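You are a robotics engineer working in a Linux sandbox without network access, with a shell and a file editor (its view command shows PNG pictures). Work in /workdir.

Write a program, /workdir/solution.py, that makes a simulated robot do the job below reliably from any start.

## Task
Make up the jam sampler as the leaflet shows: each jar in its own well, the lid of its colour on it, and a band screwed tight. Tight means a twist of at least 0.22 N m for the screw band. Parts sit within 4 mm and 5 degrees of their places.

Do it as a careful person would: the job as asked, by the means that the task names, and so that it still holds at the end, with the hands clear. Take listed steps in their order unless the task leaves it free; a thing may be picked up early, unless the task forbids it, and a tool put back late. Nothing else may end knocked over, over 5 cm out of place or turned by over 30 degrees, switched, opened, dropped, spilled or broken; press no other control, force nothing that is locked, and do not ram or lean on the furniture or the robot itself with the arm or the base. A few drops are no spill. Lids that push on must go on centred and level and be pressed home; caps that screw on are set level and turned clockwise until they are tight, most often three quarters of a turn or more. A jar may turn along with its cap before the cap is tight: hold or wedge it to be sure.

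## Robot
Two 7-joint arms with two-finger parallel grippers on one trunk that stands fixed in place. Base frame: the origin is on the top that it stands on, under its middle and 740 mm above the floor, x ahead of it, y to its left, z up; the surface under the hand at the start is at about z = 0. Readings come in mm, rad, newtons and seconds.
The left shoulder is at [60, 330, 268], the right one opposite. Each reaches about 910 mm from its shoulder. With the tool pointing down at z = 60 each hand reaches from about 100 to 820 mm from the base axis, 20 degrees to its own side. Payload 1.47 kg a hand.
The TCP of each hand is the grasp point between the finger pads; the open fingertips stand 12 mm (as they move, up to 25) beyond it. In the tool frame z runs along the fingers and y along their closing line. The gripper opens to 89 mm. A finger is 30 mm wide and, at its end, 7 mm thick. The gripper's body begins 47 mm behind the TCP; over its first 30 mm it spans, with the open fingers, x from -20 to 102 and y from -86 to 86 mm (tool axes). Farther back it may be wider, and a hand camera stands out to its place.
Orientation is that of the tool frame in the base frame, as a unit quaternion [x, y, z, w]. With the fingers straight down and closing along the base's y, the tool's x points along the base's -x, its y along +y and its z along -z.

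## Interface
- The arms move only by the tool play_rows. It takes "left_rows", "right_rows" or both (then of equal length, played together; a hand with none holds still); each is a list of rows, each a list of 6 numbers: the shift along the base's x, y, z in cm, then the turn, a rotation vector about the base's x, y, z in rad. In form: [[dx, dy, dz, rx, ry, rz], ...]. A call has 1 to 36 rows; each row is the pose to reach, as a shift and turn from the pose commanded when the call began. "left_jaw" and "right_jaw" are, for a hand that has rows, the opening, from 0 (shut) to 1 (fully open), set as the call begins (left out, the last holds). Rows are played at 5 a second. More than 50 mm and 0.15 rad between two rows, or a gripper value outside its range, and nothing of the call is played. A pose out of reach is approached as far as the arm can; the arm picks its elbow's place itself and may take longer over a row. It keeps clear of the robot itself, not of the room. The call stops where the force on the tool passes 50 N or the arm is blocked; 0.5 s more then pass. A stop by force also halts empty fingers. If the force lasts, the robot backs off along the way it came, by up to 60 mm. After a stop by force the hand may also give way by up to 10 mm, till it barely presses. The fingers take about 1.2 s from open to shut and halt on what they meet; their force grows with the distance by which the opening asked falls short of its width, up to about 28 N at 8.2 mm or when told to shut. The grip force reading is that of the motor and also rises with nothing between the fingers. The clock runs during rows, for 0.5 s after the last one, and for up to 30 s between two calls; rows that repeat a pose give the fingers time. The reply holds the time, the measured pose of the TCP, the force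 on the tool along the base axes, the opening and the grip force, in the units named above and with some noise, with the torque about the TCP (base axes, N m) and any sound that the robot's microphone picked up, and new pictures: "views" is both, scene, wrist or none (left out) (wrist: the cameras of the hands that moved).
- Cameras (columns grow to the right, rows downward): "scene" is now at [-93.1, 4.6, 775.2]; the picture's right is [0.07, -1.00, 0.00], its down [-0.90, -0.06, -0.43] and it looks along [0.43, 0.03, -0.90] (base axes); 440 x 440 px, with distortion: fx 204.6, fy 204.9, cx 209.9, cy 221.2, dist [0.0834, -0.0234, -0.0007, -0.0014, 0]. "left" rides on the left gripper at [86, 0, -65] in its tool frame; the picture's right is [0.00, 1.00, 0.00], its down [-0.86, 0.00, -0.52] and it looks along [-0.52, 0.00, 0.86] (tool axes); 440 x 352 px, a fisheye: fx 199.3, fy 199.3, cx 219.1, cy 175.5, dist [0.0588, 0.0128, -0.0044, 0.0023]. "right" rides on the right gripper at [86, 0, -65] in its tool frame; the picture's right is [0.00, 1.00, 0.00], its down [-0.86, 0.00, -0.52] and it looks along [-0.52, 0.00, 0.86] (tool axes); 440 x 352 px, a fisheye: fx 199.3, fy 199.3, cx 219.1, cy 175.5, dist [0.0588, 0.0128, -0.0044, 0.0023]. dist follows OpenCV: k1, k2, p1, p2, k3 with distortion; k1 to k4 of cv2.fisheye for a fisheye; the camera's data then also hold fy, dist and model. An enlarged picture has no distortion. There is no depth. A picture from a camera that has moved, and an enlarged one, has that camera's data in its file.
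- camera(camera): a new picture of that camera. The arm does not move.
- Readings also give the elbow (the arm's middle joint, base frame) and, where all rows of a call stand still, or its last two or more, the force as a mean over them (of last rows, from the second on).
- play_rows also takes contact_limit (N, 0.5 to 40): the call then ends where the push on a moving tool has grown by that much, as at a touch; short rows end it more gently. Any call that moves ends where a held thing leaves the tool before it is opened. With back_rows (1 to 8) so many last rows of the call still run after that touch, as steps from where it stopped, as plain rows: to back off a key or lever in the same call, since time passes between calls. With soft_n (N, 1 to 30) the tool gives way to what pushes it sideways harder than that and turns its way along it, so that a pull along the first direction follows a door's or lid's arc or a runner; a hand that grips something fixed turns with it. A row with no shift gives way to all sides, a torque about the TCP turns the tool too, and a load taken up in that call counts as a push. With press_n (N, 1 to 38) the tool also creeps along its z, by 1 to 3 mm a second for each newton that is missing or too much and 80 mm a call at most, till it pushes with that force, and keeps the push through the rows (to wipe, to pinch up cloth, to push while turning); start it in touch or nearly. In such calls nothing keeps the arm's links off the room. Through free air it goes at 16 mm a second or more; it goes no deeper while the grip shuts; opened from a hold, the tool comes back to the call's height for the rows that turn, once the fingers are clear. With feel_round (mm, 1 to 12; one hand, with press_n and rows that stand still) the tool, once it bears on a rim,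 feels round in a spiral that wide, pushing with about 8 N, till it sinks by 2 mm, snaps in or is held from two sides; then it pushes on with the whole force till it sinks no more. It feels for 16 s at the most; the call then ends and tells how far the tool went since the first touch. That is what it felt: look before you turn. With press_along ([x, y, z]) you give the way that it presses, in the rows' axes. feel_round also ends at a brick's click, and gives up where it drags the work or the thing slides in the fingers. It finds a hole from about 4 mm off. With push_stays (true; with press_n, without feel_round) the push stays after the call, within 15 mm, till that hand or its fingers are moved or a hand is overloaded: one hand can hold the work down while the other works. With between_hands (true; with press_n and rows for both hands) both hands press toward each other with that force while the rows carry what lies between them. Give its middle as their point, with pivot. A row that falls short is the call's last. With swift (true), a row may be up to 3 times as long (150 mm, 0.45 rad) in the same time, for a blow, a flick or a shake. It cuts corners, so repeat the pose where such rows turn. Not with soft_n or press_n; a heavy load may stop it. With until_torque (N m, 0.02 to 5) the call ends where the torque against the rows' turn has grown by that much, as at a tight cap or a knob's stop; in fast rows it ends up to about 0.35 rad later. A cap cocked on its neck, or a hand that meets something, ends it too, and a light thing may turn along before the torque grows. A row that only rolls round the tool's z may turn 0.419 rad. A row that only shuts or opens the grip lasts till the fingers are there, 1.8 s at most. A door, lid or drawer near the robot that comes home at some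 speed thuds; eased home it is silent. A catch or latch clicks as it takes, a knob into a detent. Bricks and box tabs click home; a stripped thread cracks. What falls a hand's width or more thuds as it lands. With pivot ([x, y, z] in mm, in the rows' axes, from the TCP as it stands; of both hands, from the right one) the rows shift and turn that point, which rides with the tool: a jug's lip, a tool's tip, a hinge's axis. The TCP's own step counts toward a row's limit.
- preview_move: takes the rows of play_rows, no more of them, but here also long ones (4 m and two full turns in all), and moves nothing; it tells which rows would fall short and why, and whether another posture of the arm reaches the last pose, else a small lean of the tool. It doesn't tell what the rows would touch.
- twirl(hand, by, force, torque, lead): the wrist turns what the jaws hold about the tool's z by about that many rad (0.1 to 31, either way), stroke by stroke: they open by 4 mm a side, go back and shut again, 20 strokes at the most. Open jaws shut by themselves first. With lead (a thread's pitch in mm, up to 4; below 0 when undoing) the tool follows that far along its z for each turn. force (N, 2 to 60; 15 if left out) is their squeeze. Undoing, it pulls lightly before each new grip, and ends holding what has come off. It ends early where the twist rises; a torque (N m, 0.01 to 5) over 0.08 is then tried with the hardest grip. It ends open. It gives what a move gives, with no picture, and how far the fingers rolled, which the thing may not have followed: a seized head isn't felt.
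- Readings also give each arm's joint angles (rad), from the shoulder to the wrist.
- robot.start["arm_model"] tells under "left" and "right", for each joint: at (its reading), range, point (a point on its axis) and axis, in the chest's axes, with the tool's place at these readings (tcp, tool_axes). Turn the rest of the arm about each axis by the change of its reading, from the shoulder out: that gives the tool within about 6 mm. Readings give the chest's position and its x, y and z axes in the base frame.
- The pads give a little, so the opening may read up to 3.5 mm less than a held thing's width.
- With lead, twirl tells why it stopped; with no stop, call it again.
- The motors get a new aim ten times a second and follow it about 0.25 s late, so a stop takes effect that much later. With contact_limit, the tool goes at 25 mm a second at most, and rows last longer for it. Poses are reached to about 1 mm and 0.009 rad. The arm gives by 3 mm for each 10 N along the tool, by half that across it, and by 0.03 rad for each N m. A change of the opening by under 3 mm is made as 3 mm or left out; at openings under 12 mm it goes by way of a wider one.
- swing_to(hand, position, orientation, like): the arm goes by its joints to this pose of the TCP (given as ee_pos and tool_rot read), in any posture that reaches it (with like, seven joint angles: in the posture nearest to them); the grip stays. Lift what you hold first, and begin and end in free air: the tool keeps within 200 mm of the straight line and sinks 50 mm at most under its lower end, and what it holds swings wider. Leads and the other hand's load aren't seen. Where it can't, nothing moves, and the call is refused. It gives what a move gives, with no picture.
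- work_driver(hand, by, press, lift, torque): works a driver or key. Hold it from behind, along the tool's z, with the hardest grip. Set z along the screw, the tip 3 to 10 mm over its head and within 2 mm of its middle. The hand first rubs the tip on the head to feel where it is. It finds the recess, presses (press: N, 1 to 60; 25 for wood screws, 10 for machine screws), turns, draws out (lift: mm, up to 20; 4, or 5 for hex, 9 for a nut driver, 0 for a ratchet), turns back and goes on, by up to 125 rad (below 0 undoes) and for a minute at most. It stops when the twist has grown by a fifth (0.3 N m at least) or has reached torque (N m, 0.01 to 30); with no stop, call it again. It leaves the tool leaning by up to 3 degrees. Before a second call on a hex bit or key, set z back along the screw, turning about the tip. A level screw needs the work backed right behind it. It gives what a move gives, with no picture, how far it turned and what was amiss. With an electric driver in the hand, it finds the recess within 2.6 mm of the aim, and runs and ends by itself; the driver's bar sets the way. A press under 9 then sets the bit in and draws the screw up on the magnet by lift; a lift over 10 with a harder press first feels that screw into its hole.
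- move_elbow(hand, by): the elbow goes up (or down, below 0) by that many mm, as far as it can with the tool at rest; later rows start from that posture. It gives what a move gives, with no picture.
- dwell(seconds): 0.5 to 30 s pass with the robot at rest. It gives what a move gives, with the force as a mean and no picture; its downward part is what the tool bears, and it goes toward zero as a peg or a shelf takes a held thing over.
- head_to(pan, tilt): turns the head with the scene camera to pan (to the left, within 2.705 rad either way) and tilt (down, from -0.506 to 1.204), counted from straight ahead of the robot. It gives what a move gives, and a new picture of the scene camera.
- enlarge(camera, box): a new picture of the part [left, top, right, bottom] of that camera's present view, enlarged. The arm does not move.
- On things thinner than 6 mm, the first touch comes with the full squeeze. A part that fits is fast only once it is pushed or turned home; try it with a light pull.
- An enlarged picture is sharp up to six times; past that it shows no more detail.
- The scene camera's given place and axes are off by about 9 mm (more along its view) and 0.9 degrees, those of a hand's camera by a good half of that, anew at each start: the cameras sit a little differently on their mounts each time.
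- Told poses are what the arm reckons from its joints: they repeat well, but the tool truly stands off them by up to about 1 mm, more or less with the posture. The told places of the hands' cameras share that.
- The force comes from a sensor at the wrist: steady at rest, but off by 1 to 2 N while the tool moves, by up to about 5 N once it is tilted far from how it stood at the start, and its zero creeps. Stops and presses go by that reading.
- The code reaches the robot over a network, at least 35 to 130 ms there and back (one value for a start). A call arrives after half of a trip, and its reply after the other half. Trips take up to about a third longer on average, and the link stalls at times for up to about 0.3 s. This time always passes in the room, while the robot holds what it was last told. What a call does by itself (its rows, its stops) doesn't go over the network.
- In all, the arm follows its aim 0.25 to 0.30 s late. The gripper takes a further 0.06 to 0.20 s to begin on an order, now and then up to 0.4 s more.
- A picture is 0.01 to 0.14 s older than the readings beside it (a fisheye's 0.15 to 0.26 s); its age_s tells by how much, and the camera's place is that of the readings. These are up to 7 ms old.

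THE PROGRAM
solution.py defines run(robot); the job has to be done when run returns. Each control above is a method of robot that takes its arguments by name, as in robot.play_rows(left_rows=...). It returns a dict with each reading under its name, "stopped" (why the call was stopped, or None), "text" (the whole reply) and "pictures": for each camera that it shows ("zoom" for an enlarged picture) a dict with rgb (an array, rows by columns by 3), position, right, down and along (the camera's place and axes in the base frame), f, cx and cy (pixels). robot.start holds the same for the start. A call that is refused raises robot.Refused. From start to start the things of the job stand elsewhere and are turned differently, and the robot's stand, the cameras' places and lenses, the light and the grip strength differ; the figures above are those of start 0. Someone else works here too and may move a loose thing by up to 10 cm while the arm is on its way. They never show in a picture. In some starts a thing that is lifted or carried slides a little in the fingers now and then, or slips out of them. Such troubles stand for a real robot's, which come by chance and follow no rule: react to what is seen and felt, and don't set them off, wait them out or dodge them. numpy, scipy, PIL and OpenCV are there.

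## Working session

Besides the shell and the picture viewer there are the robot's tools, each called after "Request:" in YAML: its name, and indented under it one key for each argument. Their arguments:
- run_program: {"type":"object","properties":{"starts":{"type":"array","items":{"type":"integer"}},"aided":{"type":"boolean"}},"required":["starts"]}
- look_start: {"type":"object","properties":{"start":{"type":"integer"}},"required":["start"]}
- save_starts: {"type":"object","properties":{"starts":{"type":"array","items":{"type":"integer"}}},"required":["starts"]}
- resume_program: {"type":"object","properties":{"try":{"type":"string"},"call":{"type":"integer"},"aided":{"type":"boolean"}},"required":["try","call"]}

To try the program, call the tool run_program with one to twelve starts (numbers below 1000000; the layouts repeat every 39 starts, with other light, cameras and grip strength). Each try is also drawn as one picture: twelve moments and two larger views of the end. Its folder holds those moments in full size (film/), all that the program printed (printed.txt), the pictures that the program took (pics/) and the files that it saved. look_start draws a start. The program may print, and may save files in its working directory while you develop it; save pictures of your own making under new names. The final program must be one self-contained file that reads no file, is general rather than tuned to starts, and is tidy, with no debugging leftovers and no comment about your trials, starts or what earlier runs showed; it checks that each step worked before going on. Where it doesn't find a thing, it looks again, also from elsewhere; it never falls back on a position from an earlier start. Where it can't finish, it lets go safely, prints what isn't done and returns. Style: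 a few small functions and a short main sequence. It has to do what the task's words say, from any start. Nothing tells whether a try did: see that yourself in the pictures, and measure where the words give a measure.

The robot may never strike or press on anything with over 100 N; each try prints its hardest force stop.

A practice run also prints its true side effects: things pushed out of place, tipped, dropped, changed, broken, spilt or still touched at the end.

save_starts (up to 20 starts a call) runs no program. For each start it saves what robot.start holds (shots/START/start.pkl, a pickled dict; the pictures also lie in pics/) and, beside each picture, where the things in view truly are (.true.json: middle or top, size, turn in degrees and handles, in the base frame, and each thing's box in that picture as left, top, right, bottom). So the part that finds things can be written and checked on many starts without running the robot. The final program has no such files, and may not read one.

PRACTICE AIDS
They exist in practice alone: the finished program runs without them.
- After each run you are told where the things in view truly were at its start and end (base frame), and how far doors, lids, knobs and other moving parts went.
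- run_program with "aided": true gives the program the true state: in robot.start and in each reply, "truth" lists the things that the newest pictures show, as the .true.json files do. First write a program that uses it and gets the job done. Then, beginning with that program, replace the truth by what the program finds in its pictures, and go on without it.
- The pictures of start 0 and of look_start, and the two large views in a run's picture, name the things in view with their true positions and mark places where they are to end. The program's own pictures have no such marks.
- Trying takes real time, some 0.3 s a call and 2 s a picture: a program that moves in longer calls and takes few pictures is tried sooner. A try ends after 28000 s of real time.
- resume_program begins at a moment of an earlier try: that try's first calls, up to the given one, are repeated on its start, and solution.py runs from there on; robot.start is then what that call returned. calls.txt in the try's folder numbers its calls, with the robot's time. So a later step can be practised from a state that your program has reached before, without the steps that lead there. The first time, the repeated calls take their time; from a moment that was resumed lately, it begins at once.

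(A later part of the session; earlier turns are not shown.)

Request:
run_program:
  starts: [0,2,10,24]
  aided: true

```text
start 0: the program crashed; ended at 195 s after 171 calls; force stops 0; side effects: none; picture: runs/020_start0/film.png
truly, at the start (base frame, mm): jam caddy middle [323.0, 70.0, 14.0], turned -90.0 degrees; strawberry jam jar middle [190.0, 74.0, 35.0], turned -139.0 degrees; red flat lid middle [337.0, -301.0, 22.0], turned 177.0 degrees; grape jam jar middle [545.0, 327.0, 35.0], turned 86.0 degrees; purple flat lid middle [253.0, -209.0, 22.0], turned 177.0 degrees; peach jam jar middle [443.0, 117.0, 35.0], turned -64.0 degrees; orange flat lid middle [341.0, -214.0, 22.0], turned 177.0 degrees; mint jam jar middle [145.0, 180.0, 35.0], turned 72.0 degrees; green flat lid middle [249.0, -297.0, 22.0], turned 177.0 degrees; screw band middle [425.0, 25.0, 7.0], turned -177.0 degrees; screw band middle [66.0, -187.0, 7.0], turned 38.0 degrees; screw band middle [33.0, 172.0, 7.0], turned -26.0 degrees; screw band middle [223.0, 313.0, 7.0], turned -120.0 degrees; sampler leaflet middle [631.0, 49.0, 133.0], turned -97.0 degrees; lid rest middle [295.0, -255.0, 10.0], turned -93.0 degrees
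truly, at the end (base frame, mm): jam caddy middle [323.0, 70.0, 14.0], turned -90.0 degrees; strawberry jam jar middle [339.0, 198.0, 47.0], turned -109.0 degrees; red flat lid middle [337.0, -301.0, 22.0], turned 177.0 degrees; grape jam jar middle [339.0, 112.0, 47.0], turned 116.0 degrees; purple flat lid middle [253.0, -209.0, 22.0], turned 177.0 degrees; peach jam jar middle [338.0, 26.0, 47.0], turned -84.0 degrees; orange flat lid middle [341.0, -214.0, 22.0], turned 177.0 degrees; mint jam jar middle [146.0, 180.0, 35.0], turned 72.0 degrees; green flat lid middle [249.0, -297.0, 22.0], turned 177.0 degrees; screw band middle [425.0, 25.0, 7.0], turned -177.0 degrees; screw band middle [66.0, -187.0, 7.0], turned 38.0 degrees; screw band middle [33.0, 172.0, 7.0], turned -26.0 degrees; screw band middle [223.0, 313.0, 7.0], turned -120.0 degrees; green and cream tile middle [250.0, -612.0, 10.0], turned -92.0 degrees; red and cream tile middle [330.0, -612.0, 10.0], turned 177.0 degrees; red and cream tile middle [250.0, -532.0, 10.0], turned -89.0 degrees
Traceback (most recent call last):
  File "solution.py", line 948, in run
    job.bring(kind, colour)
    ~~~~~~~~~^^^^^^^^^^^^^^
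  File "solution.py", line 874, in bring
    raise GiveUp(f"no {kind.name} could be brought to the {colour} well")
<run_path>.GiveUp: no jar could be brought to the green well

start 2: the program crashed; ended at 107 s after 83 calls; force stops 0; side effects: js jar0 is still touched; picture: runs/020_start2/film.png
truly, at the start (base frame, mm): jam caddy middle [318.0, -70.0, 14.0], turned -90.0 degrees; strawberry jam jar middle [445.0, -34.0, 35.0], turned 158.0 degrees; red flat lid middle [359.0, -414.0, 22.0], turned -154.0 degrees; grape jam jar middle [132.0, -19.0, 35.0], turned 153.0 degrees; purple flat lid middle [241.0, -374.0, 22.0], turned -154.0 degrees; peach jam jar middle [584.0, 282.0, 35.0], turned -88.0 degrees; orange flat lid middle [320.0, -335.0, 22.0], turned -154.0 degrees; mint jam jar middle [432.0, 150.0, 35.0], turned 173.0 degrees; green flat lid middle [280.0, -453.0, 22.0], turned -154.0 degrees; screw band middle [567.0, -470.0, 7.0], turned 8.0 degrees; screw band middle [421.0, -125.0, 7.0], turned -171.0 degrees; screw band middle [303.0, 273.0, 7.0], turned 31.0 degrees; screw band middle [118.0, 218.0, 7.0], turned -29.0 degrees; red and cream tile middle [330.0, -552.0, 10.0], turned -85.0 degrees; lid rest middle [300.0, -394.0, 10.0], turned -64.0 degrees; green and cream tile middle [410.0, -632.0, 10.0], turned 89.0 degrees
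truly, at the end (base frame, mm): jam caddy middle [318.0, -70.0, 14.0], turned -90.0 degrees; strawberry jam jar middle [330.0, 54.0, 63.0], turned 178.0 degrees; red flat lid middle [359.0, -414.0, 22.0], turned -154.0 degrees; grape jam jar middle [132.0, -19.0, 35.0], turned 153.0 degrees; purple flat lid middle [241.0, -374.0, 22.0], turned -154.0 degrees; peach jam jar middle [584.0, 282.0, 35.0], turned -88.0 degrees; orange flat lid middle [320.0, -335.0, 22.0], turned -154.0 degrees; mint jam jar middle [432.0, 150.0, 35.0], turned 173.0 degrees; green flat lid middle [280.0, -453.0, 22.0], turned -154.0 degrees; screw band middle [567.0, -470.0, 7.0], turned 8.0 degrees; screw band middle [421.0, -125.0, 7.0], turned -171.0 degrees; screw band middle [303.0, 273.0, 7.0], turned 31.0 degrees; screw band middle [118.0, 218.0, 7.0], turned -29.0 degrees; rotor vane middle [317.0, 790.0, 40.0], turned -90.0 degrees; rotor vane middle [389.0, 790.0, 40.0], turned -90.0 degrees; vane holder middle [274.0, 850.0, 19.0], turned -90.0 degrees
Traceback (most recent call last):
  File "solution.py", line 948, in run
    job.bring(kind, colour)
    ~~~~~~~~~^^^^^^^^^^^^^^
  File "solution.py", line 872, in bring
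    if pose is not None and self.place(colour, pose):
                            ~~~~~~~~~~^^^^^^^^^^^^^^
  File "solution.py", line 852, in place
    raise GiveUp("not seated")
<run_path>.GiveUp: not seated

start 10: the program crashed; ended at 173 s after 141 calls; force stops 0; side effects: none; picture: runs/020_start10/film.png
truly, at the start (base frame, mm): jam caddy middle [249.0, -149.0, 14.0], turned -174.0 degrees; strawberry jam jar middle [103.0, 5.0, 35.0], turned 39.0 degrees; red flat lid middle [403.0, -498.0, 22.0], turned -153.0 degrees; grape jam jar middle [362.0, 120.0, 35.0], turned 75.0 degrees; purple flat lid middle [284.0, -460.0, 22.0], turned -153.0 degrees; peach jam jar middle [371.0, 249.0, 35.0], turned 7.0 degrees; orange flat lid middle [362.0, -419.0, 22.0], turned -153.0 degrees; mint jam jar middle [342.0, -12.0, 35.0], turned -26.0 degrees; green flat lid middle [324.0, -538.0, 22.0], turned -153.0 degrees; screw band middle [207.0, -303.0, 7.0], turned -158.0 degrees; screw band middle [381.0, -290.0, 7.0], turned -56.0 degrees; screw band middle [208.0, -5.0, 7.0], turned 62.0 degrees; screw band middle [143.0, 120.0, 7.0], turned 96.0 degrees; lid rest middle [343.0, -479.0, 10.0], turned -63.0 degrees; red and cream tile middle [330.0, -652.0, 10.0], turned -85.0 degrees; blue and yellow tile middle [250.0, -652.0, 10.0], turned -92.0 degrees
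truly, at the end (base frame, mm): jam caddy middle [249.0, -149.0, 14.0], turned -174.0 degrees; strawberry jam jar middle [379.0, -149.0, 47.0], turned 40.0 degrees; red flat lid middle [403.0, -498.0, 22.0], turned -153.0 degrees; grape jam jar middle [295.0, -159.0, 47.0], turned 85.0 degrees; purple flat lid middle [284.0, -460.0, 22.0], turned -153.0 degrees; peach jam jar middle [371.0, 249.0, 35.0], turned 7.0 degrees; orange flat lid middle [362.0, -419.0, 22.0], turned -153.0 degrees; mint jam jar middle [342.0, -12.0, 35.0], turned -26.0 degrees; green flat lid middle [324.0, -538.0, 22.0], turned -153.0 degrees; screw band middle [207.0, -303.0, 7.0], turned -158.0 degrees; screw band middle [381.0, -290.0, 7.0], turned -56.0 degrees; screw band middle [208.0, -5.0, 7.0], turned 62.0 degrees; screw band middle [143.0, 120.0, 7.0], turned 96.0 degrees; red and cream tile middle [250.0, -732.0, 10.0], turned -89.0 degrees; blue and yellow tile middle [250.0, -652.0, 10.0], turned -92.0 degrees; green and cream tile middle [250.0, -812.0, 10.0], turned -92.0 degrees
Traceback (most recent call last):
  File "solution.py", line 948, in run
    job.bring(kind, colour)
    ~~~~~~~~~^^^^^^^^^^^^^^
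  File "solution.py", line 874, in bring
    raise GiveUp(f"no {kind.name} could be brought to the {colour} well")
<run_path>.GiveUp: no jar could be brought to the orange well

start 24: the program crashed; ended at 175 s after 125 calls; force stops 0; side effects: none; picture: runs/020_start24/film.png
truly, at the start (base frame, mm): jam caddy middle [286.0, -33.0, 14.0], turned -109.0 degrees; strawberry jam jar middle [313.0, 232.0, 35.0], turned -15.0 degrees; red flat lid middle [259.0, -400.0, 22.0], turned 152.0 degrees; grape jam jar middle [316.0, 334.0, 35.0], turned 7.0 degrees; purple flat lid middle [224.0, -280.0, 22.0], turned 152.0 degrees; peach jam jar middle [200.0, 420.0, 35.0], turned 30.0 degrees; orange flat lid middle [301.0, -322.0, 22.0], turned 152.0 degrees; mint jam jar middle [417.0, 387.0, 35.0], turned -157.0 degrees; green flat lid middle [182.0, -358.0, 22.0], turned 152.0 degrees; screw band middle [561.0, -293.0, 7.0], turned 106.0 degrees; screw band middle [526.0, -444.0, 7.0], turned 56.0 degrees; screw band middle [107.0, 115.0, 7.0], turned -87.0 degrees; screw band middle [184.0, 222.0, 7.0], turned 129.0 degrees; sampler leaflet middle [573.0, 91.0, 133.0], turned -92.0 degrees; lid rest middle [241.0, -340.0, 10.0], turned -118.0 degrees
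truly, at the end (base frame, mm): jam caddy middle [286.0, -33.0, 14.0], turned -109.0 degrees; strawberry jam jar middle [245.0, 302.0, 35.0], turned -12.0 degrees; red flat lid middle [259.0, -400.0, 22.0], turned 152.0 degrees; grape jam jar middle [316.0, 334.0, 35.0], turned 7.0 degrees; purple flat lid middle [224.0, -280.0, 22.0], turned 152.0 degrees; peach jam jar middle [200.0, 420.0, 35.0], turned 30.0 degrees; orange flat lid middle [301.0, -322.0, 22.0], turned 152.0 degrees; mint jam jar middle [417.0, 387.0, 35.0], turned -157.0 degrees; green flat lid middle [182.0, -358.0, 22.0], turned 152.0 degrees; screw band middle [561.0, -293.0, 7.0], turned 106.0 degrees; screw band middle [526.0, -444.0, 7.0], turned 56.0 degrees; screw band middle [107.0, 115.0, 7.0], turned -87.0 degrees; screw band middle [184.0, 222.0, 7.0], turned 129.0 degrees; green and cream tile middle [200.0, -662.0, 10.0], turned -92.0 degrees; red and cream tile middle [280.0, -662.0, 10.0], turned 177.0 degrees; red and cream tile middle [200.0, -582.0, 10.0], turned -89.0 degrees
Traceback (most recent call last):
  File "solution.py", line 948, in run
    job.bring(kind, colour)
    ~~~~~~~~~^^^^^^^^^^^^^^
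  File "solution.py", line 874, in bring
    raise GiveUp(f"no {kind.name} could be brought to the {colour} well")
<run_path>.GiveUp: no jar could be brought to the red well
```

```bash
cd /workdir; for s in 0 2 10 24; do echo "--- $s"; grep -v '^  #' runs/020_start$s/log.txt | uniq | awk '!s[$0]++' | sed 's/ tilt 0 yaw.*//; s/  */ /g' | cut -c1-150 | grep -v '^lid\|^band' | head -48; done
```

```text
--- 0
calibrated left [324.9 70.9 4.7] [ 1.1 -0. -9.5] [ 0.1 -0.1 -0.1] 0.940625
calibrated right [322.5 70.7 4.7] [ 4.4 -4.9 0.3] [-0.1 -0.1 -0.2] 0.971875
jar purple [544. 322.6 70. ] 0.79 T[1. 4.4 0. ]
jar red [191.1 72.9 70. ] 0.50 T[-1.1 1.1 0. ]
jar orange [443.1 117.9 70. ] 0.81 T[-0.1 -0.9 0. ]
jar green [140.1 177.9 70. ] 0.81 T[4.9 2.1 0. ]
===== jar red
plan left 3.0 [191.1 72.9 58. -60. 0. ] [336.9 199.6 70. -30. 0. ]
locate jar red [191.1 72.9 70. ] ('1.00', array([191. , 74.8, 70. ]), '0.98') T[-1.1 1.1 0. ]
locate jar red [191. 74.8 70. ] ('0.62', array([192.3, 76. , 70. ]), '0.94') T[ 0. -0.8 -0. ]
held [ 0.2 -0.3 0.3] [-0.2 0.4] 1.00 T[-0.2 -1.5 0.2]
well [2.1 0.2] 0.90
held [ 0.3 -0.4 0.1] [-0. 0.4] 1.00 T[-0.7 -1.5 0.1]
well [ 2.4 -0.1] 0.90
touch [0.2 0.1 0.3] T[-0.5 -1.6 -0.3]
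placed T[-0.3 -1.5 0. ]
===== jar purple
plan left 4.1 [544. 322.6 58. -80. 0. ] [336.6 113.6 70. -50. 0. ]
locate jar purple [544. 322.6 70. ] ('1.00', array([546. , 329.4, 70. ]), '0.96') T[1. 4.4 0. ]
locate jar purple [546. 329.4 70. ] ('0.83', array([547.3, 330.1, 70. ]), '0.94') T[ 0. -1.4 -0. ]
held [ 0.3 -0.5 -0.3] [-0.2 0.5] 0.96 T[-0.8 -2.3 -0.4]
well [2.4 0.2] 0.95
held [ 0.3 -0.3 -0.1] [-0.6 0.3] 0.94 T[-0.4 -3.1 0.1]
well [2.4 0.4] 0.88
touch [ 0.2 0.2 -0.1] T[-0.3 -2.2 0.1]
placed T[-0.1 -2. 0. ]
===== jar orange
plan left 3.3 [443.1 117.9 58. -30. 0. ] [336.4 27.6 70. -50. 0. ]
locate jar orange [443.1 117.9 70. ] ('1.00', array([443.5, 118.7, 70. ]), '0.77') T[-0.1 -0.9 0. ]
locate jar orange [443.5 118.7 70. ] ('0.85', array([443.8, 119.2, 70. ]), '0.83') T[-0.5 -0.7 0. ]
held [0.6 0.3 1.1] [-0.1 -0.2] 0.98 T[-1.1 -1.2 0.2]
well [2.4 0.4] 1.00
held [0.7 0.5 1. ] [-0.5 -0.4] 0.94 T[-0.3 -0.9 0.3]
well [2.7 0.2] 0.93
touch [-0.1 -0.8 0. ] T[-1. -1.1 -0. ]
placed T[-1.1 -1.8 0. ]
===== jar green
plan left 4.3 [140.5 177.4 62.4 -60. 28. ] [336.4 -58.9 74.4 -60. 28. ]
locate jar green [140.1 177.9 70. ] ('1.00', array([142. , 180.8, 70. ]), '0.23') T[4.9 2.1 0. ]
plan left 4.3 [142.1 179.7 62.4 -60. 28. ] [336.4 -58.9 74.4 -60. 28. ]
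locate jar green [141.8 180.2 70. ] ('1.00', array([141.7, 180.7, 70. ]), '0.23') T[ 3.2 -0.2 0. ]
plan left 4.3 [140.6 179.1 62.4 -60. 28. ] [336.4 -58.9 74.4 -60. 28. ]
locate jar green [140.3 179.6 70. ] ('1.00', array([139.4, 181.4, 70. ]), '0.17') T[4.7 0.4 0. ]
plan left 4.3 [142.3 181.1 62.4 -60. 28. ] [336.4 -58.9 74.4 -60. 28. ]
locate jar green [142. 181.6 70. ] ('1.00', array([142.4, 181.9, 70. ]), '0.27') T[ 3. -1.6 0. ]
plan left 4.3 [141.9 179.8 62.4 -60. 28. ] [336.4 -58.9 74.4 -60. 28. ]
locate jar green [141.6 180.3 70. ] ('1.00', array([145.5, 182.2, 70. ]), '0.69') T[ 3.4 -0.3 0. ]
locate jar green [145.5 182.2 70. ] [] T[ 0.5 -2.2 0. ]
--- 2
calibrated left [317.4 -69.6 4.7] [0.8 2.6 3.8] [-0.2 -0. -0.1] 0.946875
calibrated right [317.2 -70.3 4.7] [-4.5 -5.6 0.7] [0.2 0.4 0.3] 0.9625
jar orange [582.2 282.8 70. ] 0.83 T[ 1.8 -0.8 0. ]
jar green [430.5 148. 70. ] 0.83 T[1.5 2. 0. ]
jar red [446.3 -33. 70. ] 0.82 T[-1.3 -1. 0. ]
===== jar red
plan right 3.6 [446.3 -33. 58. 40. 0. ] [329.7 58.8 70. 60. 0. ]
locate jar red [446.3 -33. 70. ] ('1.00', array([444. , -34.3, 70. ]), '0.94') T[-1.3 -1. 0. ]
locate jar red [444. -34.3 70. ] ('0.59', array([443., -31., 70.]), '0.29') T[ 1. 1.3 -0. ]
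plan right 3.6 [444. -34.3 58. 40. 0. ] [329.7 58.8 70. 60. 0. ]
locate jar red [444. -34.3 70. ] ('1.00', array([439.3, -33.8, 70. ]), '0.31') T[ 1. 1.3 -0. ]
plan right 3.6 [443.2 -33. 58. 40. 0. ] [329.7 58.8 70. 60. 0. ]
locate jar red [443.2 -33. 70. ] ('1.00', array([443.7, -33.4, 70. ]), '0.92') T[1.8 0. 0. ]
locate jar red [443.7 -33.4 70. ] ('0.54', array([447.3, -28.6, 70. ]), '0.46') T[ 1.3 0.4 -0. ]
held [-0.7 -0.1 3.1] [1. 0.8] 0.40 T[-0.2 -5.6 0.4]
well [1.4 0.1] 0.97
held [ 0.1 -0.3 -4.3] [-0.3 0.4] 0.44 T[-0.2 -5. -0.4]
touch [-0.3 0.4 15.8] T[-0.8 -5.4 0.2] tilt 3 yaw 178.0
--- 10
calibrated left [ 250. -147.5 3.2] [-3. 3.1 -3.5] [-0.1 -0. 0. ] 0.95
calibrated right [ 249.6 -148.6 3.2] [-4.5 7.7 8.6] [-0.4 0.4 0.4] 0.953125
jar red [101.2 7.4 70. ] 0.73 T[ 1.8 -2.4 0. ]
jar orange [368.2 250.4 70. ] 0.80 T[ 2.8 -1.4 0. ]
jar green [373.6 -48.1 70. ] 0.47 T[-31.6 36.1 0. ]
jar purple [358.1 115.6 70. ] 0.79 T[3.9 4.4 0. ]
===== jar red
plan right 3.1 [101.2 7.4 58. 30. 0. ] [ 379.4 -149.8 70. 30. 0. ]
locate jar red [101.2 7.4 70. ] ('0.78', array([103.7, 4.5, 70. ]), '0.92') T[ 1.8 -2.4 0. ]
locate jar red [103.7 4.5 70. ] ('0.80', array([103.4, 4.4, 70. ]), '0.94') T[-0.7 0.5 -0. ]
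held [-0. 0.8 1.2] [ 0.2 -0.3] 1.00 T[-0.5 1.1 0.1]
well [ 0.1 -0.1] 0.93
held [0.1 0.2 1.2] [ 0.1 -0. ] 0.98 T[ 0.1 0.3 -0. ]
well [ 0.1 -0.4] 0.82
touch [ 0.4 0.8 -0.1] T[0.1 0.4 0.1]
placed T[-0.5 1.2 0. ]
===== jar purple
plan left 3.6 [358.1 115.6 58. -40. 0. ] [ 293.8 -158.3 70. -30. 0. ]
locate jar purple [358.1 115.6 70. ] ('1.00', array([362.5, 120.8, 70. ]), '0.92') T[3.9 4.4 0. ]
locate jar purple [362.5 120.8 70. ] ('0.53', array([362.8, 121.5, 70. ]), '0.96') T[ 0.5 -0.8 -0. ]
held [0.7 0.5 0.6] [-0.4 0. ] 1.00 T[ 0.2 -0.9 -0.3]
well [0.3 0.9] 0.88
held [0.6 0.2 0.7] [-0.3 0.2] 0.96 T[ 0.2 -1.3 0.4]
well [0.4 0.7] 0.82
touch [0.3 0.4 0.2] T[ 0.4 -1.8 -0.2]
placed T[ 0.7 -1.4 0. ]
===== jar orange
plan left 3.0 [368.2 250.4 58. -50. 0. ] [ 208.2 -166.8 70. -30. 0. ]
locate jar orange [368.2 250.4 70. ] ('0.83', array([374.1, 253.7, 70. ]), '0.29') T[ 2.8 -1.4 0. ]
plan left 3.1 [372. 251.2 58. -50. 0. ] [ 208.2 -166.8 70. -30. 0. ]
locate jar orange [372. 251.2 70. ] ('0.67', array([373. , 253.1, 70. ]), '0.33') T[-1. -2.2 0. ]
plan left 3.1 [372.4 251.5 58. -50. 0. ] [ 208.2 -166.8 70. -30. 0. ]
locate jar orange [372.4 251.5 70. ] ('0.71', array([375.3, 254. , 70. ]), '0.31') T[-1.4 -2.5 0. ]
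plan left 3.1 [371.9 250.4 58. -50. 0. ] [ 208.2 -166.8 70. -30. 0. ]
locate jar orange [371.9 250.4 70. ] ('0.69', array([374. , 254.4, 70. ]), '0.38') T[-0.9 -1.4 0. ]
plan left 3.1 [371.8 249.4 58. -50. 0. ] [ 208.2 -166.8 70. -30. 0. ]
locate jar orange [371.8 249.4 70. ] ('0.72', array([373.7, 254.2, 70. ]), '0.31') T[-0.8 -0.4 0. ]
plan left 3.1 [372.4 251.8 58. -50. 0. ] [ 208.2 -166.8 70. -30. 0. ]
locate jar orange [372.4 251.8 70. ] ('0.68', array([374. , 254.3, 70. ]), '0.29') T[-1.4 -2.8 0. ]
plan left 3.1 [372. 251. 58. -50. 0.] [ 208.2 -166.8 70. -30. 0. ]
locate jar orange [372. 251. 70.] ('0.70', array([374.2, 254.7, 70. ]), '0.25') T[-1. -2. 0.]
plan left 3.1 [371.5 250.1 58. -50. 0. ] [ 208.2 -166.8 70. -30. 0. ]
locate jar orange [371.5 250.1 70. ] ('0.72', array([373.8, 254.5, 70. ]), '0.31') T[-0.5 -1.1 0. ]
--- 24
calibrated left [285.7 -32. 4.4] [-0.9 -1.7 -9.8] [-0.1 -0.1 -0.1] 0.93125
calibrated right [285.4 -32.9 4.4] [ 2.3 -2. 5.9] [ 0.1 -0.1 -0. ] 0.9520833333333333
jar orange [193.8 423.1 70. ] 0.79 T[ 6.2 -3.1 0. ]
jar green [415.8 387.1 70. ] 0.81 T[ 1.2 -0.1 0. ]
jar red [312.9 232. 70. ] 0.81 T[ 0.1 -0. 0. ]
jar purple [321.9 337. 70. ] 0.75 T[-5.9 -3. 0. ]
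===== jar red
plan left 3.0 [312.9 232. 58. -30. 0. ] [341.4 84.2 70. -40. 0. ]
locate jar red [312.9 232. 70. ] [] T[-67.9 70. 0. ]
plan left 3.8 [244.6 301.7 61.1 -10. 15. ] [341.2 84.3 73.1 -40. 15. ]
locate jar red [244.7 301.7 70. ] ('1.00', array([239.8, 299.8, 70. ]), '0.27') T[0.3 0.3 0. ]
plan left 3.8 [244.4 304.7 61.1 -10. 15. ] [341.2 84.3 73.1 -40. 15. ]
locate jar red [244.6 304.7 70. ] ('1.00', array([239.1, 299.5, 70. ]), '0.29') T[ 0.4 -2.7 0. ]
plan left 4.0 [242.8 303.1 61.1 -10. 15. ] [341.2 84.3 73.1 -40. 15. ]
locate jar red [243. 303.1 70. ] ('1.00', array([239.2, 300. , 70. ]), '0.25') T[ 2. -1.1 0. ]
plan left 4.0 [242.7 303. 61.1 -10. 15. ] [341.2 84.3 73.1 -40. 15. ]
locate jar red [242.9 302.9 70. ] ('1.00', array([239.6, 299.9, 70. ]), '0.27') T[ 2.1 -0.9 0. ]
plan left 4.0 [242.8 303.2 61.1 -10. 15. ] [341.2 84.3 73.1 -40. 15. ]
locate jar red [242.9 303.2 70. ] ('1.00', array([239.5, 299.4, 70. ]), '0.25') T[ 2.1 -1.2 0. ]
plan left 3.9 [243.6 303.1 61.1 -10. 15. ] [341.2 84.3 73.1 -40. 15. ]
locate jar red [243.8 303.1 70. ] ('1.00', array([239.5, 299.5, 70. ]), '0.31') T[ 1.2 -1.1 0. ]
```

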